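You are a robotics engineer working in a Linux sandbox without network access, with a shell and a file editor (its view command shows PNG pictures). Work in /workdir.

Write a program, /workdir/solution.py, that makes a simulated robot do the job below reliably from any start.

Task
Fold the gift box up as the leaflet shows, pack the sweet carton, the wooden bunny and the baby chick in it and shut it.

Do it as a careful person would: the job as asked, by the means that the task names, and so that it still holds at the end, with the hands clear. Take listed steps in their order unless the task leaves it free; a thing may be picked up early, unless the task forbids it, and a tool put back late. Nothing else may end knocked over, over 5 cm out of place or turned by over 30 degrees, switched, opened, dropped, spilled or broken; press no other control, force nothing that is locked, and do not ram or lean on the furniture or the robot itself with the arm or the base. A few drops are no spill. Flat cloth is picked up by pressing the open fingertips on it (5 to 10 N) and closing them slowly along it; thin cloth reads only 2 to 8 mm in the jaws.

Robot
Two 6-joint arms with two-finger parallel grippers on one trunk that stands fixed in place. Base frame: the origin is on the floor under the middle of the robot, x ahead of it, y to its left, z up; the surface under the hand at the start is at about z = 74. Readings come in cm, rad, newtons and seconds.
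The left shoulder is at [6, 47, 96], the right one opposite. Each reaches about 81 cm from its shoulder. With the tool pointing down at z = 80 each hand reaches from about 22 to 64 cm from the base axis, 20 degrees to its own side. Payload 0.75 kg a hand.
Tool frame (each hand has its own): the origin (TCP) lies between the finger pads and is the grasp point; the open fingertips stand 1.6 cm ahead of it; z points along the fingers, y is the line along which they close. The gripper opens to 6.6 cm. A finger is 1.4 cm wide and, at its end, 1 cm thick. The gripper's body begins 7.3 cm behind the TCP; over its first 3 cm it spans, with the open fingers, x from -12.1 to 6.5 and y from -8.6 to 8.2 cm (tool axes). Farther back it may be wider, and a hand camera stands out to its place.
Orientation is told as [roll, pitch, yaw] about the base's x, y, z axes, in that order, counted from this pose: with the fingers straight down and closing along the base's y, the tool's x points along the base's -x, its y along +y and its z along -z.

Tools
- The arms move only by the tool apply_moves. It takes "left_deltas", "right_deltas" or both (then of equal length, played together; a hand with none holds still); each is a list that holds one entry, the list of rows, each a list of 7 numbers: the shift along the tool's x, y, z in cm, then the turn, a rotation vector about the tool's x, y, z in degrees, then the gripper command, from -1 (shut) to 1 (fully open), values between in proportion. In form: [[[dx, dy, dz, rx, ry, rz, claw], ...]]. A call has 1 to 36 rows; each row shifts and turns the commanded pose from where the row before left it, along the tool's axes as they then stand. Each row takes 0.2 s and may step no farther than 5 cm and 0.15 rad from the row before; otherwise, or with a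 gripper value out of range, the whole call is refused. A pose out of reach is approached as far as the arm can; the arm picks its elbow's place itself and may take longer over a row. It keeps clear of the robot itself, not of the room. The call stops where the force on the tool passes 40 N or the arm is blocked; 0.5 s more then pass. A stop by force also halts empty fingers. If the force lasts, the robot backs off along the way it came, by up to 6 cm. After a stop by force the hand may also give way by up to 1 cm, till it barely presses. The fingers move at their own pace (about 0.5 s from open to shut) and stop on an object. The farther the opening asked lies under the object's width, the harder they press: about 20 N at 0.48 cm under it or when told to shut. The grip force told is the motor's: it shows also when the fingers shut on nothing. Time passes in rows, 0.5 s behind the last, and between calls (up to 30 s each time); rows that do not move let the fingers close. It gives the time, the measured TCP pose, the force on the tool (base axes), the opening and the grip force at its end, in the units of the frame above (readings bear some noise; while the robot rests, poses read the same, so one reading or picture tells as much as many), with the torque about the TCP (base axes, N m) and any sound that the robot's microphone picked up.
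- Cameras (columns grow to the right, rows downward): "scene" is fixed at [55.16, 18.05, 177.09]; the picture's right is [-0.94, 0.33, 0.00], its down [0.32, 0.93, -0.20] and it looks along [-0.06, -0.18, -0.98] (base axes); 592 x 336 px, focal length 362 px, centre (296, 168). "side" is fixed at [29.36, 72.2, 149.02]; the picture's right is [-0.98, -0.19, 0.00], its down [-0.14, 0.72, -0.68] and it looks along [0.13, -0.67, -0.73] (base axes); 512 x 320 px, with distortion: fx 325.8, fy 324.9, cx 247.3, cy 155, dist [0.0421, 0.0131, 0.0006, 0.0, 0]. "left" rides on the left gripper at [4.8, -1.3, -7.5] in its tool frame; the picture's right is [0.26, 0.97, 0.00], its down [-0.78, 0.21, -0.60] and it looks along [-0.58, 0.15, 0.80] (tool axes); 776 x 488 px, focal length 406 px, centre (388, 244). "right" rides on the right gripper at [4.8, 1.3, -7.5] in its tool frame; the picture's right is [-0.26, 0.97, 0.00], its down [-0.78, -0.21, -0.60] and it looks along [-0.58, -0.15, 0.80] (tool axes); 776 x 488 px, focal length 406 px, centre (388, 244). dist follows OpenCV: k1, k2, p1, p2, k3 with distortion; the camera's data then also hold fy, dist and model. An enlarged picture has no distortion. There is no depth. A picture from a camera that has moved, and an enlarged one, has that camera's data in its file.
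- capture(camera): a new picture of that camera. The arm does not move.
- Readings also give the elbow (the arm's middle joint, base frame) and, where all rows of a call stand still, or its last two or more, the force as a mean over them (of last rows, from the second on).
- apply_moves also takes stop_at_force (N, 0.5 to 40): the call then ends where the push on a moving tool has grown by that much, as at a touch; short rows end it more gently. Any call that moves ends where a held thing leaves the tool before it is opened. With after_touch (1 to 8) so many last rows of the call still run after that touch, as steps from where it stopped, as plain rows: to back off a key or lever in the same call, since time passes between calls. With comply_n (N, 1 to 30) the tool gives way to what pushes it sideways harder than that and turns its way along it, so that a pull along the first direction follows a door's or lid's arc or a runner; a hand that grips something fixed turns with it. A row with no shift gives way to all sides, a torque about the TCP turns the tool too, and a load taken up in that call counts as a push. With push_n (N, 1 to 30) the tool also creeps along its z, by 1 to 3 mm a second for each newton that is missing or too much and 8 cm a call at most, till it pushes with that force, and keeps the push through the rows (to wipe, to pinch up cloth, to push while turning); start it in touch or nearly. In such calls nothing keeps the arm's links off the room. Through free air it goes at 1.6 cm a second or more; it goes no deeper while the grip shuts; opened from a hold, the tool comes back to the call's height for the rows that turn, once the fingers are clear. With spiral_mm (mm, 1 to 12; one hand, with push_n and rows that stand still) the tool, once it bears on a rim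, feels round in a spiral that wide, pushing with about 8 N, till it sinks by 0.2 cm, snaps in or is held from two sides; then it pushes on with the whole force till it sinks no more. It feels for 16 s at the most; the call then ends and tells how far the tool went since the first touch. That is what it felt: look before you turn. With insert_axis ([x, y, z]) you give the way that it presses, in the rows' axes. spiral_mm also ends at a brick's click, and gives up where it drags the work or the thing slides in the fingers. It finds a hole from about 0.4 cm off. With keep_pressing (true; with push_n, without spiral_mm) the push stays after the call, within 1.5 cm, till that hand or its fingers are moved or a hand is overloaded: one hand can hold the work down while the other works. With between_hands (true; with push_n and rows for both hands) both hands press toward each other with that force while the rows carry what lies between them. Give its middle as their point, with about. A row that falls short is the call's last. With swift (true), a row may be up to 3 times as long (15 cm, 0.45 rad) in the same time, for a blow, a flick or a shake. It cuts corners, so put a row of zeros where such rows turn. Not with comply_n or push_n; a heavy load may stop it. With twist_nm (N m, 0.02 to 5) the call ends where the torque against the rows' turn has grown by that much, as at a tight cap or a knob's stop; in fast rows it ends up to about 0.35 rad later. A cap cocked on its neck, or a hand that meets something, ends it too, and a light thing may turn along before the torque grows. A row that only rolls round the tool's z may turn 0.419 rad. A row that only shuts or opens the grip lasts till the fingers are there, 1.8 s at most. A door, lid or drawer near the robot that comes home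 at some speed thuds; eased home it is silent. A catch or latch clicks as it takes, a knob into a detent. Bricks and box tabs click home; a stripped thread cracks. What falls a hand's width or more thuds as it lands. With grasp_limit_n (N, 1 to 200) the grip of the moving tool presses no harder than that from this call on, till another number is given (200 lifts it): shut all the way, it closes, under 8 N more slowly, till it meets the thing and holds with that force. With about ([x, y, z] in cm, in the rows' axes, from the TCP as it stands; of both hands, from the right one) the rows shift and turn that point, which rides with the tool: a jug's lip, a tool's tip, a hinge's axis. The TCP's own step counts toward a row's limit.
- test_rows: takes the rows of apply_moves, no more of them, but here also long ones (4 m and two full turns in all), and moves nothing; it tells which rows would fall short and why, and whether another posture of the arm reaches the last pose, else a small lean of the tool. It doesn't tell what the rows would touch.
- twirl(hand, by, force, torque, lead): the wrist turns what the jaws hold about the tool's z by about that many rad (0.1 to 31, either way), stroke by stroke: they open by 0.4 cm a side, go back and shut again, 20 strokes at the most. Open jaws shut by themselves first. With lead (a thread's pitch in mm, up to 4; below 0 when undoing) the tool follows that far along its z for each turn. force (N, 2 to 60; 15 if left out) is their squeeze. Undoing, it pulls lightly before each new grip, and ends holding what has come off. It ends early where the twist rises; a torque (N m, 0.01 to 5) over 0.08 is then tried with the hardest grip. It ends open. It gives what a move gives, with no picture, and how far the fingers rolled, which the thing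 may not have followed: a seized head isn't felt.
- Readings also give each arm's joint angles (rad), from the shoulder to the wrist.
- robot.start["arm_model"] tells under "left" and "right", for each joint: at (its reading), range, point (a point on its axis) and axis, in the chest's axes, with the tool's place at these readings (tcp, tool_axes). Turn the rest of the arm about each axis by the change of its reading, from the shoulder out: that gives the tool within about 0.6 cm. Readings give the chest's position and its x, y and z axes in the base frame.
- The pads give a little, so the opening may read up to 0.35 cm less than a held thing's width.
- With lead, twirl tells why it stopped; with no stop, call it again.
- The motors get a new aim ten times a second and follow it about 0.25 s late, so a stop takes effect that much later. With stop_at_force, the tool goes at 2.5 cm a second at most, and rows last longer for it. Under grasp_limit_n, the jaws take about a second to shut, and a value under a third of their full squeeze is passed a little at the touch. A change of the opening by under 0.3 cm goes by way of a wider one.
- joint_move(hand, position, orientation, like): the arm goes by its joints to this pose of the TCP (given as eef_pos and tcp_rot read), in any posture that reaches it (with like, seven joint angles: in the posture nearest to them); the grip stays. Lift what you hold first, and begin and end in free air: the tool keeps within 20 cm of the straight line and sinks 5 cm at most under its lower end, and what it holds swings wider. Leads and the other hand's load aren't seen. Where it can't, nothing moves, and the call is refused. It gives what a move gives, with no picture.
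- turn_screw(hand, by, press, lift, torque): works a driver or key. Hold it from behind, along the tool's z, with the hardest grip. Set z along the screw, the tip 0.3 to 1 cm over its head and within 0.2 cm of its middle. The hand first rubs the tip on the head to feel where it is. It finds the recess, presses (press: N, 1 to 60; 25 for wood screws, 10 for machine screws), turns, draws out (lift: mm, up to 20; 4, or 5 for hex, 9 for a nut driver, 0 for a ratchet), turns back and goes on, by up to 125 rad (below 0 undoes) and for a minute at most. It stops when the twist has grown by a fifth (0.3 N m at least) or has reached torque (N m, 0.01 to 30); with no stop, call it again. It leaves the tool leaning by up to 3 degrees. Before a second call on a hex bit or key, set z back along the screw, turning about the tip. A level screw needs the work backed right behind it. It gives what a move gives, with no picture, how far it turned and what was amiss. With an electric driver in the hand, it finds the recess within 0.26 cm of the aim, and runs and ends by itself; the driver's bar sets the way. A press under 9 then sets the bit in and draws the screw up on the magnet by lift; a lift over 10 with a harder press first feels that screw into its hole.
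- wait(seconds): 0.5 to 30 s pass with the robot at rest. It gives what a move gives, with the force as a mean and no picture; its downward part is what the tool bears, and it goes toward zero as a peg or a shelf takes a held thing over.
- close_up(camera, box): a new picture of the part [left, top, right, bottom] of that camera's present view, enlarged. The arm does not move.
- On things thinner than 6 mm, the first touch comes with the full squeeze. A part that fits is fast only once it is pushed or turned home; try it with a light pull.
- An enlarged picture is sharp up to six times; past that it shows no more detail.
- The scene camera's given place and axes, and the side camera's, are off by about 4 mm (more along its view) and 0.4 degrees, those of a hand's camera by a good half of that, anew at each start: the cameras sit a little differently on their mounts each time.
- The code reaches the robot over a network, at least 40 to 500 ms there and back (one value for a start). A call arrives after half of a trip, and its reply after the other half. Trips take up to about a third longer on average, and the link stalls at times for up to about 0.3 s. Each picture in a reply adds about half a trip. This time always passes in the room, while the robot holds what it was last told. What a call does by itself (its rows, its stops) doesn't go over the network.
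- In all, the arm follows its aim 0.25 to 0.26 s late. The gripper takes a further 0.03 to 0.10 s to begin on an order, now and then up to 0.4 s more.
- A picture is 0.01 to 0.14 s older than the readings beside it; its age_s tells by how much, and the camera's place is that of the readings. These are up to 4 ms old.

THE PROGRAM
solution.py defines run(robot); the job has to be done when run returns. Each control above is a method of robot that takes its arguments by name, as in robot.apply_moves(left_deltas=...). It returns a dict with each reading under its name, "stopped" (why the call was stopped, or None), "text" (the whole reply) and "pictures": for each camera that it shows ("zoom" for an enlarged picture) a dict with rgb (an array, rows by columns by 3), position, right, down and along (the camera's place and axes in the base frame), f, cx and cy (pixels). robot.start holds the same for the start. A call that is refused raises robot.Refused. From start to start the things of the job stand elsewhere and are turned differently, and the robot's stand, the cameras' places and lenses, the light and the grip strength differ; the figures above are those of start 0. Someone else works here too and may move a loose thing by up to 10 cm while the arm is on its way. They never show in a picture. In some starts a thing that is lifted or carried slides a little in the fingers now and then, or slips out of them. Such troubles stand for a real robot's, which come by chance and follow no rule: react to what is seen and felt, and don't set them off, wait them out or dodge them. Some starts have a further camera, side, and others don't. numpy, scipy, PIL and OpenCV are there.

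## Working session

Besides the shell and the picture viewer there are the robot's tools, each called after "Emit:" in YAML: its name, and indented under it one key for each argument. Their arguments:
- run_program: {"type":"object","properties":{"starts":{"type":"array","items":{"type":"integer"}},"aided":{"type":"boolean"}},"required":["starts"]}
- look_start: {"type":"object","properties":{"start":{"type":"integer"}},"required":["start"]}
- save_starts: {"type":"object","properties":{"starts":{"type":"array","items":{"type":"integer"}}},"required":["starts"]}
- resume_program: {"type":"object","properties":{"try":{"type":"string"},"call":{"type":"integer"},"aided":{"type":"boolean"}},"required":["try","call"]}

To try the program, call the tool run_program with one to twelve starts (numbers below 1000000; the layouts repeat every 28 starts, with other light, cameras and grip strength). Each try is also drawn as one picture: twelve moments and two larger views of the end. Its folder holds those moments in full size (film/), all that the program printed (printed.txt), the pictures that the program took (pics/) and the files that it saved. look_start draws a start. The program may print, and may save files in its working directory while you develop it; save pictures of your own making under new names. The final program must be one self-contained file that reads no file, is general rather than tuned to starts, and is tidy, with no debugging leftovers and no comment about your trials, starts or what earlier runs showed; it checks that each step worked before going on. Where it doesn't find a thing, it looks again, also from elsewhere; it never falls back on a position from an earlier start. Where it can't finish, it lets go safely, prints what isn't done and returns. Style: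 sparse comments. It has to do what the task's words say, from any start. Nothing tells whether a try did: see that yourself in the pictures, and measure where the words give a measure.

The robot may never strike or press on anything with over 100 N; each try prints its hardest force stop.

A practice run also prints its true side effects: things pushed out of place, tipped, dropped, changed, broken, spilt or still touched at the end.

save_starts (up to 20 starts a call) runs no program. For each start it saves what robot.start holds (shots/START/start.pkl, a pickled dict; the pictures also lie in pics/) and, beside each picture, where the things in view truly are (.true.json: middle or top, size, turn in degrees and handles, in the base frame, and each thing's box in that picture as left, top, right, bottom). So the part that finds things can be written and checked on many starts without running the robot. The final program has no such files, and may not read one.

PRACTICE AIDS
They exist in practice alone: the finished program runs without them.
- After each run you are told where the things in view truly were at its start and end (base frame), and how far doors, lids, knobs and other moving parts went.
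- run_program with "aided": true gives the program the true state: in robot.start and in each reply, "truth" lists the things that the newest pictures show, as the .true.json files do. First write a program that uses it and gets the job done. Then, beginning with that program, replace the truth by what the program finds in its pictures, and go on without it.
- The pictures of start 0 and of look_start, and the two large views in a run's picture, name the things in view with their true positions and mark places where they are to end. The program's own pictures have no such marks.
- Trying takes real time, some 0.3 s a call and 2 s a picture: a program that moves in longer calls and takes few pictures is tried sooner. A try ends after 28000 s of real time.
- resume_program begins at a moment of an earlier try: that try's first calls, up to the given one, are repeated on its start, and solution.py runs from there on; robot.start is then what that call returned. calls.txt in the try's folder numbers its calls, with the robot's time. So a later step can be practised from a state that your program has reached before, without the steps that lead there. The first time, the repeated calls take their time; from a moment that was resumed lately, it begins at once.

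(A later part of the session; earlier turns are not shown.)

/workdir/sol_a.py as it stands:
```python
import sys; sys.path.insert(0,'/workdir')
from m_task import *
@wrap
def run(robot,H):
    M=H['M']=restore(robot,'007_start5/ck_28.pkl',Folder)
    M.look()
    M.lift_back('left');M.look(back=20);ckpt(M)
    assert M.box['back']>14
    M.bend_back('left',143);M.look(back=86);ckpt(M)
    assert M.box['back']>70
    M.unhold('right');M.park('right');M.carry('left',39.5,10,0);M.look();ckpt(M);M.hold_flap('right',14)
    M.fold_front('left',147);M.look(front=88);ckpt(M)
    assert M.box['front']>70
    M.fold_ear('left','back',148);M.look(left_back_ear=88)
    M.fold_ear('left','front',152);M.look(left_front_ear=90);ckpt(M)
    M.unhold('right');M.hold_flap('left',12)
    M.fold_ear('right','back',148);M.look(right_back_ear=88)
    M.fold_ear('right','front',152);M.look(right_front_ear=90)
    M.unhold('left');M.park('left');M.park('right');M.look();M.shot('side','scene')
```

```bash
cd /workdir && ls && wc -l m_*.py dev.py fake.py sol_a.py solution.py && cat m_core.py m_box.py
```

```text
__pycache__
cal1.pkl
cal1.py
cal2.py
cal3.py
cal4.py
col.py
dev.py
fake.py
geo.py
lay.py
lg
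lib0.py
m_box.py
m_cal.py
m_core.py
m_motion.py
m_room.py
m_task.py
m_vision.py
pics
runs
s1.py
s2.py
shots
sol_a.py
solution.py
srch.py
start0
t1.py
trk.py
v
why.py
  132 m_box.py
  110 m_cal.py
  135 m_core.py
  152 m_motion.py
   66 m_room.py
  195 m_task.py
  141 m_vision.py
   72 dev.py
   28 fake.py
   19 sol_a.py
   28 solution.py
 1078 total
import cv2
import numpy as np
from scipy.ndimage import map_coordinates
from scipy.optimize import least_squares
from scipy.spatial.transform import Rotation

TABLE = 74.0
HANDS = ("left", "right")
TIP = 1.6  # fingertips ahead of the TCP
X, Y, Z = np.eye(3)
DOWN = np.diag([-1.0, 1.0, -1.0])
JOINTS = [0, 1, 3, 4, 5, 6]
LAG = np.array([4.4, 11.4, 8.7, 5.0, 3.3, 6.5]) / 1000  # joint friction, as the angle by which a joint trails
GIVE = np.array([12.0, 3.5, 5.0, 40.0, 9.0, 40.0]) / 1000  # rad for each N m
SAG = np.array([0.0, 1.8, 2.8, 0.0, 0.8, 0.0]) / 1000


class Failed(Exception):
    pass


def unit(v):
    v = np.asarray(v, float)
    return v / np.linalg.norm(v, axis=-1, keepdims=True)


def rot(v):
    return cv2.Rodrigues(np.asarray(v, float))[0]


def turn(axis, degrees):
    return rot(np.asarray(axis, float) * np.radians(degrees))


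def rotvec(R):
    return Rotation.from_matrix(R).as_rotvec()


def from_rpy(rpy):
    return Rotation.from_euler("xyz", rpy).as_matrix() @ DOWN


def tool_axes(along, closing):
    z = unit(along)
    y = unit(np.asarray(closing, float) - z * (z @ closing))
    return np.column_stack([np.cross(y, z), y, z])


class Arm:
    """Kinematics of one arm. True poses are those of the fingertips, with the joints' offsets added."""

    def __init__(self, name, start):
        m = start["arm_model"][name]
        chest = np.array([0.0, 0.0, round(start["chest position"][2], 1)])
        self.name = name
        self.at = np.array(m["at"])[JOINTS]
        self.points = np.array(m["point"])[JOINTS] + chest
        self.axes = unit(np.array(m["axis"])[JOINTS])
        self.limits = np.array(m["range"])[JOINTS]
        self.R = Rotation.from_matrix(np.array(m["tool_axes"]).T).as_matrix()
        self.tip = np.array(m["tcp"]) + chest + TIP * self.R[:, 2]
        self.offset = np.zeros(6)
        self.lag, self.sag = LAG.copy(), SAG.copy()
        self.doubt = np.tile(np.diag([0.002, 0.005]) ** 2, (6, 1, 1))
        self.grip = 1.0
        self.read(start)
        self.reset()
        cam = start["pictures"][name]
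        axes = self.raw[1].T @ np.column_stack([cam["right"], cam["down"], cam["along"]])
        self.told_mount = np.array([4.8, -1.3 if name == "left" else 1.3, -7.5 - TIP]), Rotation.from_matrix(axes).as_matrix()
        self.mount = self.told_mount

    def read(self, r):
        n = self.name
        R = from_rpy(r[n + "_tcp_rot"])
        self.raw = (np.array(r[n + "_eef_pos"]) + TIP * R[:, 2], R)
        self.q = self.ik(*self.raw, np.array(r[n + "_joint angles"])[JOINTS])[0]
        self.gap = r[n + "_finger_gap"]
        self.force = np.array(r[n + "_force"])

    def reset(self):
        self.sent = self.raw
        self.lead = np.zeros(6)
        self.q_goal = self.q.copy()
        self.push = np.zeros(3)

    def learn(self, travel):
        """Corrects each joint's lag and sag by where a move through free air has left it."""
        miss = np.clip(self.q - self.q_goal, -0.015, 0.015)
        for j in range(6) if abs(self.q[4]) > 0.35 else (0, 1, 2, 4):
            self.doubt[j, 1, 1] += (0.004 * min(travel, 1.0)) ** 2
            h = np.array([-self.lead[j] / self.lag[j], 1.0])
            gain = self.doubt[j] @ h / (h @ self.doubt[j] @ h + 0.002 ** 2)
            self.lag[j] = max(self.lag[j] + gain[0] * miss[j], 0.001)
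            self.sag[j] += gain[1] * miss[j]
            self.doubt[j] -= np.outer(gain, h @ self.doubt[j])

    def give(self, q, force):
        p, _, P, A = self.chain(q)
        return GIVE * (np.cross(A, p - P) @ force) / 100

    def chain(self, q):
        R, t, P, A = np.eye(3), np.zeros(3), np.empty((6, 3)), np.empty((6, 3))
        for i in range(6):
            P[i], A[i] = R @ self.points[i] + t, R @ self.axes[i]
            R = R @ rot(self.axes[i] * (q[i] - self.at[i]))
            t = P[i] - R @ self.points[i]
        return R @ self.tip + t, R @ self.R, P, A

    def fk(self, q):
        return self.chain(q)[:2]

    def ik(self, p, R, q):
        q = np.array(q, float)
        for _ in range(25):
            p0, R0, P, A = self.chain(q)
            e = np.r_[p - p0, 20 * cv2.Rodrigues(R @ R0.T)[0].ravel()]
            if np.abs(e).max() < 2e-3:
                break
            J = np.vstack([np.cross(A, p0 - P).T, 20 * A.T])
            d = J.T @ np.linalg.solve(J @ J.T + 0.05 * np.eye(6), e)
            q = np.clip(q + d * min(1.0, 0.4 / np.abs(d).max()), *self.limits.T)
        return q, np.abs(e).max()

    @property
    def pose(self):
        return self.fk(self.q + self.offset)

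    @property
    def goal(self):
        return self.fk(self.q_goal + self.offset)

    def camera(self, q=None):
        p, R = self.fk((self.q if q is None else q) + self.offset)
        return p + R @ self.mount[0], R @ self.mount[1]
from m_core import *

# ---------------------------------------------------------------- the box
# Box frame: origin under the middle of the floor, x toward the lid, y to the left; z = 0 is the card's mid-plane.
CARD = 0.2
LONG, WIDE, HIGH = 9.07, 5.35, 6.0
LID_AT, TUCK_AT, EAR_AT, WING_AT, TOP_AT, INNER_AT = 11.35, 21.83, 8.85, 8.27, 15.07, 15.57


def mirrored(half):
    return half + [(x, -y) for x, y in half[::-1]]


def box_panels():
    """name: (parent, point on the crease, its axis, outline in the flat blank)"""
    panels = {
        "floor": (None, (0, 0), Z, mirrored([(WIDE, LONG), (-WIDE, LONG)])),
        "front": ("floor", (-WIDE, 0), Y, mirrored([(-10.24, 0.2), (-10.55, 0.8), (-11.33, 1.1), (-11.33, EAR_AT), (-WIDE, EAR_AT)])),
        "back": ("floor", (WIDE, 0), -Y, mirrored([(LID_AT, EAR_AT), (WIDE, EAR_AT)])),
        "lid": ("back", (LID_AT, 0), -Y, mirrored([(TUCK_AT, WING_AT), (LID_AT, WING_AT)])),
        "tuck": ("lid", (TUCK_AT, 0), -Y, mirrored([(27.26, 5.62), (27.1, 6.48), (26.62, 7.18), (25.92, 7.66), (25.06, 7.84), (TUCK_AT, 7.84)])),
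    }
    ear = [(11.17, EAR_AT), (11.0, 11.32), (9.57, 13.78), (5.97, 13.78), (5.58, 13.42), (5.58, EAR_AT)]
    wing = [(21.34, WING_AT), (19.49, 13.44), (15.94, 13.44), (14.63, 12.55), (13.51, 11.65), (12.62, 10.76), (12.03, 9.87), (11.7, 9.0), (11.58, WING_AT)]
    sides = [
        ("front ear", "front", EAR_AT, [(-x, y) for x, y in ear]),
        ("back ear", "back", EAR_AT, ear),
        ("wing", "lid", WING_AT, wing),
        ("outer", "floor", LONG, [(5.44, LONG), (5.44, TOP_AT), (-5.44, TOP_AT), (-5.44, LONG)]),
        ("top", "outer", TOP_AT, [(5.1, TOP_AT), (5.1, INNER_AT), (-5.1, INNER_AT), (-5.1, TOP_AT)]),
        ("inner", "top", INNER_AT, [(5.1, INNER_AT), (4.85, 21.38), (3.9, 21.38), (3.7, 21.58), (1.95, 21.58), (1.75, 21.38), (-1.75, 21.38),
                                    (-1.95, 21.58), (-3.7, 21.58), (-3.9, 21.38), (-4.85, 21.38), (-5.1, INNER_AT)]),
    ]
    for side, s in zip(HANDS, (1, -1)):
        for name, parent, at, outline in sides:
            parent = parent if parent in panels else f"{side} {parent}"
            panels[f"{side} {name}"] = (parent, (0, s * at), s * X, [(x, s * y) for x, y in outline])
    return panels


PANELS = box_panels()
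NAMES = list(PANELS)
INDEX = {name: i for i, name in enumerate(NAMES)}
GRID = 20  # cells a cm in the map of the flat blank


def flat_map():
    labels = np.full((44 * GRID, 48 * GRID), -1, np.int32)
    for i, (_, _, _, outline) in enumerate(PANELS.values()):
        corners = ((np.array(outline) + [14, 24]) * GRID - 0.5)[:, ::-1]
        cv2.fillPoly(labels, [np.round(corners * 16).astype(np.int32)], i, shift=4)
    return labels


LABELS = flat_map()


def label_at(x, y):
    i = np.clip(((x + 14) * GRID).astype(int), 0, LABELS.shape[0] - 1)
    j = np.clip(((y + 24) * GRID).astype(int), 0, LABELS.shape[1] - 1)
    return LABELS[i, j]


def edge_samples(step=0.45):
    """Points along the panels' edges: panel, place, direction and outward normal, in the flat blank."""
    out = []
    for i, (_, _, _, outline) in enumerate(PANELS.values()):
        poly = np.c_[outline, np.zeros(len(outline))]
        sign = np.sign(np.cross(poly, np.roll(poly, -1, 0))[:, 2].sum())
        for a, b in zip(poly, np.roll(poly, -1, 0)):
            length = np.linalg.norm(b - a)
            n = int((length - 0.4) / step)
            for s in 0.2 + (np.arange(n) + 0.5) / max(n, 1) * (length - 0.4):
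                t = (b - a) / length
                out.append((i, a + s * t, t, sign * np.cross(t, Z)))
    return [np.array(column) for column in zip(*out)]


EDGE_PANEL, EDGE_AT, EDGE_ALONG, EDGE_OUT = edge_samples()


class Box:
    """state: x, y, yaw, then the fold of each crease; angles in degrees."""

    def __init__(self, state):
        self.state = np.array(state, float)
        n = len(NAMES)
        self.R, self.t = np.empty((n, 3, 3)), np.empty((n, 3))
        self.R[0], self.t[0] = turn(Z, state[2]), [state[0], state[1], TABLE + CARD / 2]
        for i in range(1, n):
            parent, at, axis, _ = PANELS[NAMES[i]]
            k, at = INDEX[parent], np.array([*at, 0.0])
            self.R[i] = self.R[k] @ turn(axis, state[2 + i])
            self.t[i] = self.t[k] + (self.R[k] - self.R[i]) @ at

    def __getitem__(self, name):
        return self.state[2 + INDEX[name]]

    def folded(self, folds):
        state = self.state.copy()
        for name, angle in folds.items():
            state[2 + INDEX[name]] = angle
        return Box(state)

    def point(self, p, panel="floor"):
        i = INDEX[panel]
        return np.asarray(p, float) @ self.R[i].T + self.t[i]

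    def vector(self, v, panel="floor"):
        return np.asarray(v, float) @ self.R[INDEX[panel]].T

    def local(self, p, panel="floor"):
        i = INDEX[panel]
        return (np.asarray(p, float) - self.t[i]) @ self.R[i]

    def edges(self, k, lift):
        R = self.R[EDGE_PANEL[k]]
        return np.einsum("nij,nj->ni", R, EDGE_AT[k]) + R[:, :, 2] * lift[:, None] + self.t[EDGE_PANEL[k]]

    def cast(self, origin, rays, panels=None):
        """The first panel that each ray meets (-1 for none) and how far along the ray it lies."""
        label, depth = np.full(len(rays), -1), np.full(len(rays), np.inf)
        for i in range(len(NAMES)) if panels is None else panels:
            o, d = (origin - self.t[i]) @ self.R[i], rays @ self.R[i]
            s = np.clip(-o[2] / (d[:, 2] + 1e-12), -1e4, 1e4)
            hit = (label_at(o[0] + s * d[:, 0], o[1] + s * d[:, 1]) == i) & (s > 0) & (s < depth)
            label[hit], depth[hit] = i, s[hit]
        return label, depth


def flat_box(x, y, yaw):
    return Box(np.r_[x, y, yaw, np.zeros(len(NAMES) - 1)])
```

```bash
cd /workdir && cat m_room.py m_motion.py
```

```text
from m_box import *

# ---------------------------------------------------------------- clearance
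PLATFORM_EDGE, PLATFORM_TOP = 17.0, 83.0


def gap_of(grip):
    return 3.3 * (grip + 1)


def grip_of(gap):
    return gap / 3.3 - 1


def hand_blocks(grip):
    """The gripper as blocks in the frame of its fingertips: middles and half sizes. The first two are the tips."""
    g = gap_of(grip) / 2
    fingers = [(0.7, 1.0, 0, 2.5), (1.5, 1.6, 2.5, 4.5), (2.3, 2.5, 4.5, 7), (2.9, 2.5, 7, 9)]
    spans = [(-w, w, *sorted((s * g, s * (g + t))), near, far) for w, t, near, far in fingers for s in (1, -1)]
    spans += [(-3, 3, -8.6, 8.6, 8.9, 12), (3, 6.5, -3, 3, 8.5, 11.5), (-12.3, -3, -2.8, 2.8, 10.5, 16), (-3.2, 3.2, -3.5, 3.5, 12, 24)]
    spans = np.array(spans).reshape(-1, 3, 2) * [[1], [1], [-1]]
    return spans.mean(2), np.abs(spans[:, :, 1] - spans[:, :, 0]) / 2


def block_points(middle, half, step):
    grid = np.stack(np.meshgrid(*[np.linspace(-1, 1, 2 + int(2 * h / step)) for h in half]), -1).reshape(-1, 3)
    return middle + grid[np.abs(grid).max(1) == 1] * half


def panel_points():
    x, y = (a.ravel() for a in np.meshgrid(np.arange(-11, 28, 1.0), np.arange(-21.5, 22, 1.0)))
    label = label_at(x, y)
    return np.r_[label[label >= 0], EDGE_PANEL], np.r_[np.c_[x, y, 0 * x][label >= 0], EDGE_AT]


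SPOT_PANEL, SPOT_AT = panel_points()
PLATFORM = np.array([(PLATFORM_EDGE, y, PLATFORM_TOP) for y in np.arange(-70, 70, 1.0)])


def box_cloud(box, skip=()):
    k = ~np.isin(SPOT_PANEL, [INDEX[name] for name in skip])
    return np.einsum("nij,nj->ni", box.R[SPOT_PANEL[k]], SPOT_AT[k]) + box.t[SPOT_PANEL[k]]


def arm_cloud(arm, q, grip):
    p, R, P, _ = arm.chain(q)
    hand = np.concatenate([block_points(m, h, 1.5) for m, h in zip(*hand_blocks(grip))]) @ R.T + p
    along = unit(P[4] - P[2])
    frame = tool_axes(along, np.cross(along, Z))
    return np.r_[hand, block_points(0, np.array([3, 3.5, 16]), 2.5) @ frame.T + (P[2] + P[4]) / 2]


def clearance(arm, q, grip, cloud, first=0):
    """How near the arm comes to these points, the table and the platform; from that block of the hand on."""
    p, R, P, _ = arm.chain(q)
    middle, half = (a[first:] for a in hand_blocks(grip))
    cloud = np.r_[cloud, PLATFORM]
    local = (cloud - p) @ R
    d = np.abs(local[np.linalg.norm(local + 11 * Z, axis=1) < 18, None] - middle) - half
    near = (np.linalg.norm(np.maximum(d, 0), axis=2) + np.minimum(d.max(2), 0)).min(initial=5.0)
    extent, centre = half @ np.abs(R.T), middle @ R.T + p
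    low = centre - extent
    near = min(near, low[:, 2].min() - TABLE, np.maximum(low[:, 0] - PLATFORM_EDGE, low[:, 2] - PLATFORM_TOP).min())
    link = P[4] - P[2]
    t = np.clip((cloud - P[2]) @ link / (link @ link), 0, 1)
    return min(near, np.linalg.norm(cloud - P[2] - t[:, None] * link, axis=1).min() - 4.0)
from m_room import *

# ---------------------------------------------------------------- motion
OTHER = {"left": "right", "right": "left"}
SIDE = {"left": 1, "right": -1}


def way(p=None, R=None, grip=None, push=(0, 0, 0), speed=None):
    """A waypoint: the fingertips' place, the tool's axes, the grip, the force that the tool is to exert, and cm/s."""
    return p, R, grip, np.asarray(push, float), speed


def park_pose(h):
    return np.array([30, SIDE[h] * 48, 100.0]), turn(Z, -SIDE[h] * 20) @ DOWN


class Motion:
    def __init__(self, robot):
        self.robot = robot
        self.arms = {h: Arm(h, robot.start) for h in HANDS}
        self.reply = robot.start
        self.box = None
        self.things = np.zeros((0, 3))

    def call(self, name, **args):
        r = self.reply = getattr(self.robot, name)(**args)
        if "left_eef_pos" in r:
            for arm in self.arms.values():
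                arm.read(r)
        return r

    def steps(self, arm, points, start=None):
        """Cuts waypoints into one step (true joint angles, grip, force) for each row."""
        q, grip, push = start or (arm.q_goal + arm.offset, arm.grip, arm.push)
        a = (*arm.fk(q), grip, push, 15)
        out = []
        for w in points:
            b = [old if new is None else new for old, new in zip(a, way(*w))]
            v = rotvec(b[1] @ a[1].T)
            n = max(1, int(np.ceil(max(np.linalg.norm(b[0] - a[0]) / (0.2 * b[4]), np.linalg.norm(v) / 0.1) - 1e-3)))
            for t in np.arange(1, n + 1) / n:
                q, miss = arm.ik(a[0] + (b[0] - a[0]) * t, rot(v * t) @ a[1], q)
                if miss > 0.05:
                    raise Failed(f"the {arm.name} hand can't reach {np.round(b[0], 1)}")
                out.append((q, a[2] + (b[2] - a[2]) * t, a[3] + (b[3] - a[3]) * t))
            a = b
        return out

    def rows(self, arm, steps):
        rows, states = [], []
        q0, (p0, R0), lead = arm.q_goal, arm.sent, arm.lead
        for q, grip, push in steps:
            q = q - arm.offset
            lead = np.clip(lead + 5 * (q - q0), -arm.lag, arm.lag)
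            p, R = arm.fk(q + lead - arm.sag + arm.give(q, push))
            shift, v = R0.T @ (p - TIP * R[:, 2] - p0) + TIP * Z, rotvec(R0.T @ R)
            shift, v = shift / max(1, np.linalg.norm(shift) / 4.95), v / max(1, np.linalg.norm(v) / 0.148)
            R = R0 @ rot(v)
            p = p0 + R0 @ (shift - TIP * Z) + TIP * R[:, 2]
            rows.append([*map(float, shift), *map(float, np.degrees(v)), float(np.clip(grip, -1, 1))])
            q0, p0, R0 = q, p, R
            states.append((q, lead, (p, R), grip, push))
        return rows, states

    def play(self, plans, **args):
        """Gives why the move stopped, or None."""
        n = max(map(len, plans.values()))
        plans = {h: self.rows(self.arms[h], s + s[-1:] * (n - len(s))) for h, s in plans.items()}
        for i in range(0, n, 36):
            r = self.call("apply_moves", **{h + "_deltas": [rows[i:i + 36]] for h, (rows, _) in plans.items()}, **args)
            for h, (_, states) in plans.items():
                arm = self.arms[h]
                arm.q_goal, arm.lead, arm.sent, arm.grip, arm.push = states[min(i + 36, n) - 1]
            if r["stopped"]:
                for arm in self.arms.values():
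                    arm.reset()
                return r["stopped"]
        return None

    def move(self, h, *points, **args):
        return self.play({h: self.steps(self.arms[h], points)}, **args)

    def obstacles(self, h, box=None, skip=()):
        other = self.arms[OTHER[h]]
        clouds = [self.things, arm_cloud(other, other.q_goal + other.offset, other.grip)]
        return np.concatenate(clouds + ([box_cloud(box or self.box, skip)] if self.box else []))

    def posture(self, arm, p, R):
        """Joint angles for this pose with the forearm least rolled, and by how much they miss it."""
        v = p - 21 * R[:, 2] - arm.points[1]
        seed = np.array([arm.at[0] + arm.axes[0, 2] * (np.arctan2(v[1], v[0]) - np.arctan2(*(arm.points[4] - arm.points[1])[1::-1])), 0.2, 1.4, 0, 1.0, 0])
        seed[5] = (rotvec(arm.fk(seed)[1].T @ R)[2] * np.sign(arm.axes[5] @ arm.R[:, 2])).clip(-2.8, 2.8)
        return arm.ik(p, R, seed)

    def swing(self, arm, q0, q1, grip):
        """Steps from one posture to another, by the joints."""
        t = np.linspace(0, 1, 30)
        poses = [arm.fk(q0 + (q1 - q0) * s) for s in t]
        cost = np.cumsum([0] + [max(np.linalg.norm(b[0] - a[0]) / 4.0, np.linalg.norm(rotvec(b[1] @ a[1].T)) / 0.12, np.abs(q1 - q0).max() / 29 / 0.2)
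                                for a, b in zip(poses, poses[1:])]) + 1e-6 * t
        marks = np.r_[np.linspace(0, cost[-1], 2 + int(cost[-1]))[1:-1], np.maximum(cost[-1] - np.array([0.35, 0.08]), cost[-1] * 0.6), cost[-1]]
        return [(q0 + (q1 - q0) * s, grip, np.zeros(3)) for s in np.interp(np.sort(marks), cost, t)]

    def route(self, h, p, R, grip):
        """Steps through free air to that pose, by the first of some detours that keeps clear of everything."""
        arm = self.arms[h]
        cloud = self.obstacles(h)
        q0, (q1, miss) = arm.q_goal + arm.offset, self.posture(arm, p, R)
        if miss > 0.02:
            raise Failed(f"the {h} hand can't reach {np.round(p, 1)}")
        ends = [(q0, *arm.fk(q0)), (q1, p, R)]
        room = [min(clearance(arm, q, grip, cloud), 2.0) - 0.1 for q, _, _ in ends]
        out = SIDE[h] * Y
        detours = [(0, 0, 0), (0, 0, 6), (6, 0, 0), (5, 0, 8), (10, 0, 0), (0, 10, 6), (5, 0, 16), (6, 14, 12), (6, 22, 16)]
        best = (-np.inf, None)
        for back, aside, up in detours:
            vias = [arm.ik(e - back * A[:, 2] + aside * out + up * Z, A, q)[0] for q, e, A in ends] if back + aside + up else []
            path = [q0, *vias, q1]
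            legs = [self.swing(arm, a, b, grip) for a, b in zip(path, path[1:])]
            steps = [s for leg in legs[:-1] for s in leg[:-3] + leg[-1:]] + legs[-1]
            margin = np.inf
            for q, _, _ in steps:
                tip = arm.fk(q)[0]
                need = min(2.0, *(r + 0.25 * np.linalg.norm(tip - e[1]) for r, e in zip(room, ends)))
                margin = min(margin, clearance(arm, q, grip, cloud) - need)
            if margin > best[0]:
                best = (margin, steps)
            if margin > 0:
                break
        if best[0] < -1.2:
            raise Failed(f"the {h} hand has no free way to {np.round(p, 1)}")
        return best[1]

    def travel(self, h, p, R, grip=None):
        arm = self.arms[h]
        q0 = arm.q_goal
        stopped = self.play({h: self.route(h, p, R, arm.grip if grip is None else grip)})
        if stopped:
            raise Failed(f"the {h} hand was stopped on its way")
        arm.learn(np.abs(arm.q_goal - q0).max())

    def settle(self, h, within=0.15):
        arm = self.arms[h]
        for _ in range(3):
            if np.linalg.norm(arm.pose[0] - arm.goal[0]) < within:
                break
            q, arm.q_goal = arm.q_goal + arm.offset, arm.q.copy()
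            self.play({h: [(q, arm.grip, np.zeros(3))]})
            arm.learn(0.7)

    def park(self, h):
        self.travel(h, *park_pose(h))
```

```bash
cd /workdir && cat m_task.py; cat solution.py; cat sol_a.py; cat dev.py
```

```text
from m_cal import *
from dev import *


PRELOAD = 4.5


def bear(R, n, gap=0.0):
    """How far the fingertips reach from their middle in that direction."""
    return 0.7 * abs(R[:, 0] @ n) + (1.0 + gap / 2) * abs(R[:, 1] @ n)


def on_edge(p, R, inward):
    """The fingertips' place when the lower rim of a finger's back lies at p."""
    return p - R[:, 1] * np.sign(R[:, 1] @ inward) + Z * 0.7 * abs(R[2, 0])


def polar(angle):
    return np.cos(np.radians(angle)), np.sin(np.radians(angle))


class Folder(Eyes):
    def st(self, tag, h=None):
        o = []
        if h:
            a = self.arms[h]
            o = [self.box.local(a.pose[0]) + [0, 0, .1], 'e', a.pose[0] - a.goal[0], a.force.round(0), 'q4 %.1f' % a.q[4]]
        log(self.robot.n, tag, *o, short(self), (self.reply.get('stopped') or '')[:90])

    def look(self, **guess):
        self.picture('scene'); self.picture('side')
        self.box = true_box(self)

    def shot(self, *cams):
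        for c in cams or ('side',):
            self.zoom(c, self.box.point([[x, y, z] for x in (-10, 12) for y in (-15, 15) for z in (0, 12)]))

    def at(self, h, x, y, z):
        """A place by the box, with y toward that hand's side and z from the table."""
        return self.box.point([x, SIDE[h] * y, z - CARD / 2])

    def along(self, h, x, y, z):
        return self.box.vector([x, SIDE[h] * y, z])

    def stance(self, h, ahead, out, camera):
        """Tool axes that lean toward the lid and to the hand's own side, its camera turned inward from the lid; degrees."""
        z = -unit(self.along(h, np.tan(np.radians(ahead)), np.tan(np.radians(out)), 1))
        c, s = polar(camera)
        return tool_axes(z, np.cross(self.along(h, c, -s, 0), z))

    def choose(self, h, seeds, spread, plan, tries=100):
        """Numbers near one of the seeds for which the plan keeps well clear.

        plan gives waypoints, each with the box as it then stands and the panels that the fingers are to touch."""
        arm, clouds, rng = self.arms[h], {}, np.random.default_rng(0)

        def room(option, floor):
            least, q = 1.5, None
            for (p, R, grip, *_), box, touched in plan(*option):
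                q, miss = self.posture(arm, p, R) if q is None else arm.ik(p, R, q)
                key = (box.state.tobytes(), touched)
                if key not in clouds:
                    clouds[key] = self.obstacles(h, box, touched), self.obstacles(h, box)
                ease = min(8 * np.abs(q - arm.limits.T).min() - 1.2, 8 * (q[2] - 0.4), 6 * abs(q[4]) - 0.5) - 2 * miss
                least = min(least, ease, clearance(arm, q, grip, clouds[key][0], 2), clearance(arm, q, grip, clouds[key][1], 6))
                if least < floor:
                    break
            return least
        best = (-np.inf,)
        for seed in np.array(seeds, float):
            step, score = np.zeros(len(seed)), room(seed, -np.inf)
            for n in range(tries if score < 0.8 else 0):
                trial = step + rng.normal(size=len(seed)) * (rng.random(len(seed)) < 0.5) * (0.8, 0.25)[n % 2]
                cost = 0.1 * trial @ trial
                if 1.5 - cost > score and (value := room(seed + trial * spread, score + cost) - cost) > score:
                    step, score = trial, value
            if score > best[0]:
                best = (score, score + 0.1 * step @ step, seed + step * spread)
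            if best[0] > 0.5:
                break
        log('   chose', h, best[2].round(1), 'room %.1f score %.1f' % (best[1], best[0]))
        if best[1] < -0.3:
            raise Failed(f"the {h} hand finds no room to work")
        return best[2]

    def hold(self, h, seeds, spread, force, grip=-1, boxes=()):
        """Presses the blank on the table, clear of the box as it will stand meanwhile. A seed is a place and a stance."""
        def pose(x, y, *stance):
            R = self.stance(h, *stance)
            return self.at(h, x, y, CARD) + Z * bear(R, Z, gap_of(grip)), R
        flat = tuple(name for name in NAMES if self.box.R[INDEX[name]][2, 2] > 0.98)
        p, R = pose(*self.choose(h, seeds, spread, lambda *o: [(way(*pose(*o), grip), box, flat if box is self.box else ("floor",)) for box in (self.box, *boxes)]))
        self.travel(h, p + 1.2 * Z, R, grip)
        self.move(h, way(p, speed=4), way(push=-force / 2 * Z), way(push=-force * Z))
        self.st('hold', h)

    def hold_flap(self, h, force, boxes=()):
        self.hold(h, [(0, 18.5, 0, 17, -90), (0, 18.5, 0, 35, 90)], (0, 0.5, 0, 8, 0), force, 1, boxes)

    def unhold(self, h):
        self.move(h, way(), way(self.arms[h].goal[0] + 1.5 * Z, speed=6))

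    def catch_edge(self, h, p, R, inward):
        """Sets the shut fingertips on the table and slides them to p, against an edge. Gives how high the table was felt."""
        arm = self.arms[h]
        self.travel(h, p - 0.6 * inward + Z, R, -1)
        self.settle(h)
        self.move(h, way(p - 0.6 * inward, speed=3), way(push=-5 * Z))
        self.st('down', h)
        error = (arm.pose[0] - p) * Z
        self.move(h, way(p + error, push=PRELOAD * inward - 5 * Z, speed=1.5), *[way(push=PRELOAD * inward - f * Z) for f in (4, 3, 2, 1)])
        self.st('caught', h)
        return error

    def lift_back(self, h):
        g = OTHER[h]
        self.hold(g, [(3, 0, -25, 25, 30)], (0.7, 2, 8, 8, 20), 20, boxes=[self.box.folded({"back": 45, "lid": 11})])
        inward = self.along(h, 0, -1, 0)
        def pose(a):
            c, s = polar(a)
            R = turn(self.box.vector(X), -SIDE[h] * np.interp(a, (0, 3, 12), (-3, 15, 33))) @ self.stance(h, -12, 0, 0)
            return on_edge(self.at(h, WIDE + 18.2 * c, 7.84, 18.2 * s), R, inward), R
        error = self.catch_edge(h, *pose(0), inward)
        def arc(angles, speed):
            return [way(p + error, R, push=PRELOAD * inward, speed=speed) for p, R in map(pose, angles)]
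        self.move(h, *arc((0.4, 0.8, 1.5, 2.2, 3, 4), 2), *arc(range(8, 49, 4), 6)); self.st('48', h)
        self.call('wait', seconds=6); self.st('held', h)
        self.move(h, *arc(range(44, 27, -4), 10), way(), way(pose(28)[0] - 3 * inward, speed=5)); self.st('off', h)
        self.unhold(g)

    def bend_back(self, h, angle):
        g = OTHER[h]
        self.hold_flap(g, 12, [self.box.folded({"back": a, "lid": 9}) for a in (60, 90, 120, angle)])
        start = max(self.box["back"] - 12, 6)
        def spot(a, y):
            c, s = polar(a)
            return self.at(h, WIDE + 18.6 * c + 0.9 * s, y, 18.6 * s - 0.9 * c)
        def plan(*stance):
            R = self.stance(h, *stance)
            return [(way(spot(start, 11), R, -1), self.box, ())] + [(way(spot(a + 6, 5.6), R, -1), self.box.folded({"back": a, "lid": 9}), ("tuck", "lid")) for a in (60, 90, 120, angle)]
        R = self.stance(h, *self.choose(h, [(0, 35, 0)], (8, 5, 25), plan))
        self.travel(h, spot(start, 11), R, -1)
        angles = np.linspace(start, angle + 6, 16)
        self.move(h, way(spot(start, 6.8), speed=8), *[way(spot(a, 5.6), speed=12) for a in angles[1:]]); self.st('over', h)
        self.call('wait', seconds=8); self.st('held', h); self.shot()
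        self.move(h, *[way(spot(a, 5.6), speed=12) for a in np.linspace(angle, 75, 8)], way(spot(72, 11))); self.st('off', h)

    def carry(self, h, x, y, yaw):
        """Moves the box by its standing tuck flap."""
        start, end = self.box.state[:3], np.array([x, y, yaw])
        def placed(t):
            return Box(np.r_[start + (end - start) * t, self.box.state[3:]])
        def pose(box, out, aside, back=0.0):
            c, s = polar(out)
            R = tool_axes(box.vector([-c, -SIDE[h] * s, 0], "tuck"), box.vector([0, 0, -SIDE[h]], "tuck"))
            return box.point([TUCK_AT + 1.0, SIDE[h] * aside, 0], "tuck") - back * R[:, 2], R
        option = self.choose(h, [(15, 3), (40, 4.5)], (12, 1), lambda *o: [(way(*pose(placed(t), *o), 0), placed(t), ("tuck", "lid")) for t in (0, 1)])
        self.travel(h, *pose(self.box, *option, 7), 1)
        self.move(h, way(*pose(self.box, *option), speed=8), way(grip=-1), way(), way(), way()); self.st('pinched', h)
        path = [pose(placed(t), *option) for t in np.linspace(0, 1, 7)]
        self.move(h, *[way(p + 3 * Z, R, speed=6) for p, R in path], way(), way()); self.st('carried', h)
        self.move(h, way(*path[-1], speed=4), way(), way(grip=1), way(), way(), way(*pose(placed(1), *option, 7), speed=8)); self.st('off', h)
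        self.box = placed(1)

    def fold_front(self, h, angle):
        forward = self.box.vector(X)
        def pose(a):
            c, s = polar(a)
            R = self.stance(h, np.interp(a, (0, 12, 50, 130), (3, -5, -8, -15)), 0, 90)
            r, high = (5.98, min(5.98 * s, 4.9)) if a < 90 else (4.9, 4.9 * s)
            return on_edge(self.at(h, -WIDE - r * c - 0.1 * s, 4.5, high + 0.1 * (1 - c)), R, forward), R
        error = self.catch_edge(h, *pose(0), forward)
        def arc(angles, speed):
            return [way(pose(a)[0] + error, pose(a)[1], push=np.interp(a, (30, 70), (PRELOAD, 0)) * (polar(a)[0] * forward - polar(a)[1] * Z), speed=speed) for a in angles]
        self.move(h, *arc((1.5, 3, 6, 10, 15), 2)); self.st('15', h)
        self.move(h, *arc(np.linspace(22, angle, 17), 5)); self.st('over', h)
        self.call('wait', seconds=8); self.st('held', h); self.shot()
        self.move(h, *arc(np.linspace(angle, 90, 6), 8), way(self.at(h, -7.8, 4.5, 5)), way(self.at(h, -7.8, 4.5, 8))); self.st('off', h)

    def fold_ear(self, h, wall, angle):
        name, d = f"{h} {wall} ear", 1 if wall == "back" else -1
        start = self.box[name] - 22
        def pose(a, *option):
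            R = self.stance(h, *(np.interp(a, (55, 145), ends) for ends in zip(option[:3], option[3:])))
            box = self.box.folded({name: a})
            n = -box.vector(Z, name)
            return box.point([d * 8.3, SIDE[h] * (EAR_AT + 3.9), 0], name) + n * (0.1 + bear(R, n)), R
        def plan(*option):
            return [(way(*pose(start, *option), -1), self.box, ())] + [(way(*pose(a, *option), -1), self.box.folded({name: a}), (name,)) for a in np.linspace(start + 22, angle, 7)]
        seeds = [(3, 45, 82, -24, 59, 70)] if d > 0 else [(-8, 18, 145, 0, 20, 170), (-5, 25, 90, -5, 25, 90)]
        option = self.choose(h, seeds, (10, 10, 30) * 2, plan)
        self.travel(h, *pose(start, *option), -1)
        self.move(h, *[way(*pose(a, *option), speed=6) for a in np.linspace(start, angle, 16)[1:]]); self.st('over', h)
        self.call('wait', seconds=8); self.st('held', h); self.shot()
        self.move(h, *[way(*pose(a, *option), speed=8) for a in np.linspace(angle, 65, 7)[1:]]); self.st('off', h)
import sys; sys.path.insert(0,'/workdir')
from m_task import *
@wrap
def run(robot,H):
    M=H['M']=restore(robot,'007_start5/ck_28.pkl',Folder)
    M.look();h='left';arm=M.arms[h]
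    M.hold('right',[(3, 0, -25, 25, 30)], (0.7, 2, 8, 8, 20), 20)
    def rep():
        b=true_box(M);b=Box(np.r_[M.box.state[:3],b.state[3:]]);p,R=arm.pose
        p=p+R[:,1]*np.sign(R[:,1]@inward)
        return '%s B%.0f'%(b.local(p,'tuck')-[0,7.84,0],b['back'])
    for psi,ahead in((10,-12),(10,-12),(16,-12),(16,-12),(10,-20),(16,-20),(10,-12),(16,-12)):
      M.box=flat_box(*true_box(M).state[:3])
      inward=M.along(h,0,-1,0)
      def pose(a):
        c,s=polar(a);ce,se=polar(a+min(a/4,3))
        R=turn(M.box.vector([ce,0,se]),-np.interp(a,(0,3,20,36),(-1,12,15,35)))@M.stance(h,ahead,0,-psi)
        k=.7*R[:,0]*np.sign(R[:,0]@M.box.vector(X))
        return M.at(h,WIDE+17.7*c,7.84,17.7*s)-R[:,1]*np.sign(R[:,1]@inward)+k,R
      err=M.catch_edge(h,*pose(0),inward);o=[rep()]
      arc=lambda A,v:[way(p+err,R,push=4.5*inward,speed=v) for p,R in map(pose,A)]
      M.move(h,*arc((.6,1.6,3,6,10,15,20,25,30,35,40),12));o+=[rep()]
      M.call('wait',seconds=5);o+=[rep()]
      log(psi,ahead,*o,sep=' | ')
      M.move(h,*arc((30,20),12),way(),way(pose(20)[0]-3*inward))
      if true_box(M)['back']>1:
        R=M.stance(h,0,10,0)
        M.move(h,way(M.at(h,19,12,14),R),way(M.at(h,19,5,14)),way(M.at(h,19,5,.3)),way(push=-3*Z));M.call('wait',seconds=9);M.move(h,way(M.at(h,19,5,5)))
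import sys; sys.path.insert(0,'/workdir')
from m_task import *
@wrap
def run(robot,H):
    M=H['M']=restore(robot,'007_start5/ck_28.pkl',Folder)
    M.look()
    M.lift_back('left');M.look(back=20);ckpt(M)
    assert M.box['back']>14
    M.bend_back('left',143);M.look(back=86);ckpt(M)
    assert M.box['back']>70
    M.unhold('right');M.park('right');M.carry('left',39.5,10,0);M.look();ckpt(M);M.hold_flap('right',14)
    M.fold_front('left',147);M.look(front=88);ckpt(M)
    assert M.box['front']>70
    M.fold_ear('left','back',148);M.look(left_back_ear=88)
    M.fold_ear('left','front',152);M.look(left_front_ear=90);ckpt(M)
    M.unhold('right');M.hold_flap('left',12)
    M.fold_ear('right','back',148);M.look(right_back_ear=88)
    M.fold_ear('right','front',152);M.look(right_front_ear=90)
    M.unhold('left');M.park('left');M.park('right');M.look();M.shot('side','scene')
import pickle, numpy as np, time
np.set_printoptions(precision=2,suppress=True,linewidth=200)
class Spy:
    def __init__(s,robot,n=0):
        s.r=robot;s.start=robot.start;s.Refused=robot.Refused;s.n=n;s.log=[];s.truth={}
        s.take(robot.start)
    def take(s,r):
        for t in r.get('truth') or []: s.truth[t['name']]=t
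    def __getattr__(s,k):
        if k.startswith('__'): raise AttributeError(k)
        def f(**a):
            s.n+=1
            r=getattr(s.r,k)(**a); s.take(r)
            s.log.append((s.n,k,a,{x:y for x,y in r.items() if x not in('pictures',)}))
            return r
        return f
def ckpt(M,name=''):
    rb=M.robot;M.robot=None;rp=M.reply;M.reply=None
    pickle.dump((M,rb.n),open(f'ck_{rb.n}.pkl','wb'));M.robot=rb;M.reply=rp
    print('CKPT',name,rb.n)
def restore(robot,path,cls=None):
    M,n=pickle.load(open('/workdir/runs/'+path,'rb'));M.robot=Spy(robot,n);M.reply=robot.start
    for a in M.arms.values():
        if not hasattr(a,'push'): a.push=np.zeros(3)
        if not hasattr(a,'doubt'): a.doubt=np.tile(np.diag([0.002, 0.005]) ** 2, (6, 1, 1))
    if not hasattr(M,'things'): M.things=np.zeros((0,3))
    if cls: M.__class__=cls
    return M
import builtins
def log(*a,**k):
    with open('log.txt','a') as f: print(*a,file=f,**k)
def ang(M,*names):
    T=M.robot.truth
    key=lambda n:'gift box '+{'front':'front wall','back':'back wall','tuck':'tuck flap'}.get(n,n.replace('outer','outer wall').replace('inner','inner wall').replace('top','wall top').replace('wing','lid wing'))
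    return ' '.join(f"{n}={T[key(n)]['now']:.0f}" if key(n) in T else f'{n}=?' for n in names)
def boxs(M):
    t=M.robot.truth.get('gift box');return t and f"box{t['centre']} {t['yaw']+90:.0f} t{t['tilt']}"
def wrap(f):
    def run(robot):
        import traceback
        H={}
        try: f(robot,H)
        except Exception: print(traceback.format_exc()[-900:])
        finally:
            if 'M' in H: ckpt(H['M'],'end'); pickle.dump(H['M'].robot.log,open('calls.pkl','wb'))
    return run

def upright(R,h):
    """the one of the two half turns about z that is nearer to the arm's natural roll"""
    nat=np.array([-.64,.77 if h=='left' else -.77,0])
    return R if R[:,0]@nat-R[2,0]*0>0 else R@np.diag([-1,-1,1])
class Ex:
    def __init__(s,M): s.M=M
    def P(s,x,y,z): return s.M.box.point([x,y,z-.1])
    def A(s,al,x):
        from m_core import unit
        z=unit(s.M.box.vector(al));x=s.M.box.vector(x);x=unit(x-z*(z@x));return np.column_stack([x,np.cross(z,x),z])
    def st(s,tag,*n,h='lr'):
        M=s.M;o=[]
        for k,a in M.arms.items():
            if k[0] in h:o+=[k[0].upper(),M.box.local(a.pose[0])+[0,0,.1],a.force.round(0)]
        log(M.robot.n,tag,*o,ang(M,*n),boxs(M),(M.reply.get('stopped') or '')[:90])

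def tkey(n): return 'gift box '+{'front':'front wall','back':'back wall','tuck':'tuck flap'}.get(n,n.replace('outer','outer wall').replace('inner','inner wall').replace('top','wall top').replace('wing','lid wing'))
def true_box(M):
    from m_box import Box,NAMES
    T=M.robot.truth;b=T['gift box'];yaw=b['yaw']+90
    return Box([*b['centre'][:2],yaw]+[T[tkey(n)]['now'] if tkey(n) in T else 0 for n in NAMES[1:]])
def short(M):
    T=M.robot.truth;g=lambda n:f"{T[tkey(n)]['now']:.0f}" if tkey(n) in T else '?'
    b=T.get('gift box',{})
    return f"F{g('front')} B{g('back')} L{g('lid')} T{g('tuck')} "+' '.join(h[0]+':e'+g(h+' front ear')+','+g(h+' back ear')+' s'+g(h+' outer')+','+g(h+' top')+','+g(h+' inner')+' w'+g(h+' wing') for h in('left','right'))+f" {b.get('centre')} {b.get('yaw',0)+90:.0f} t{b.get('tilt')}"
```

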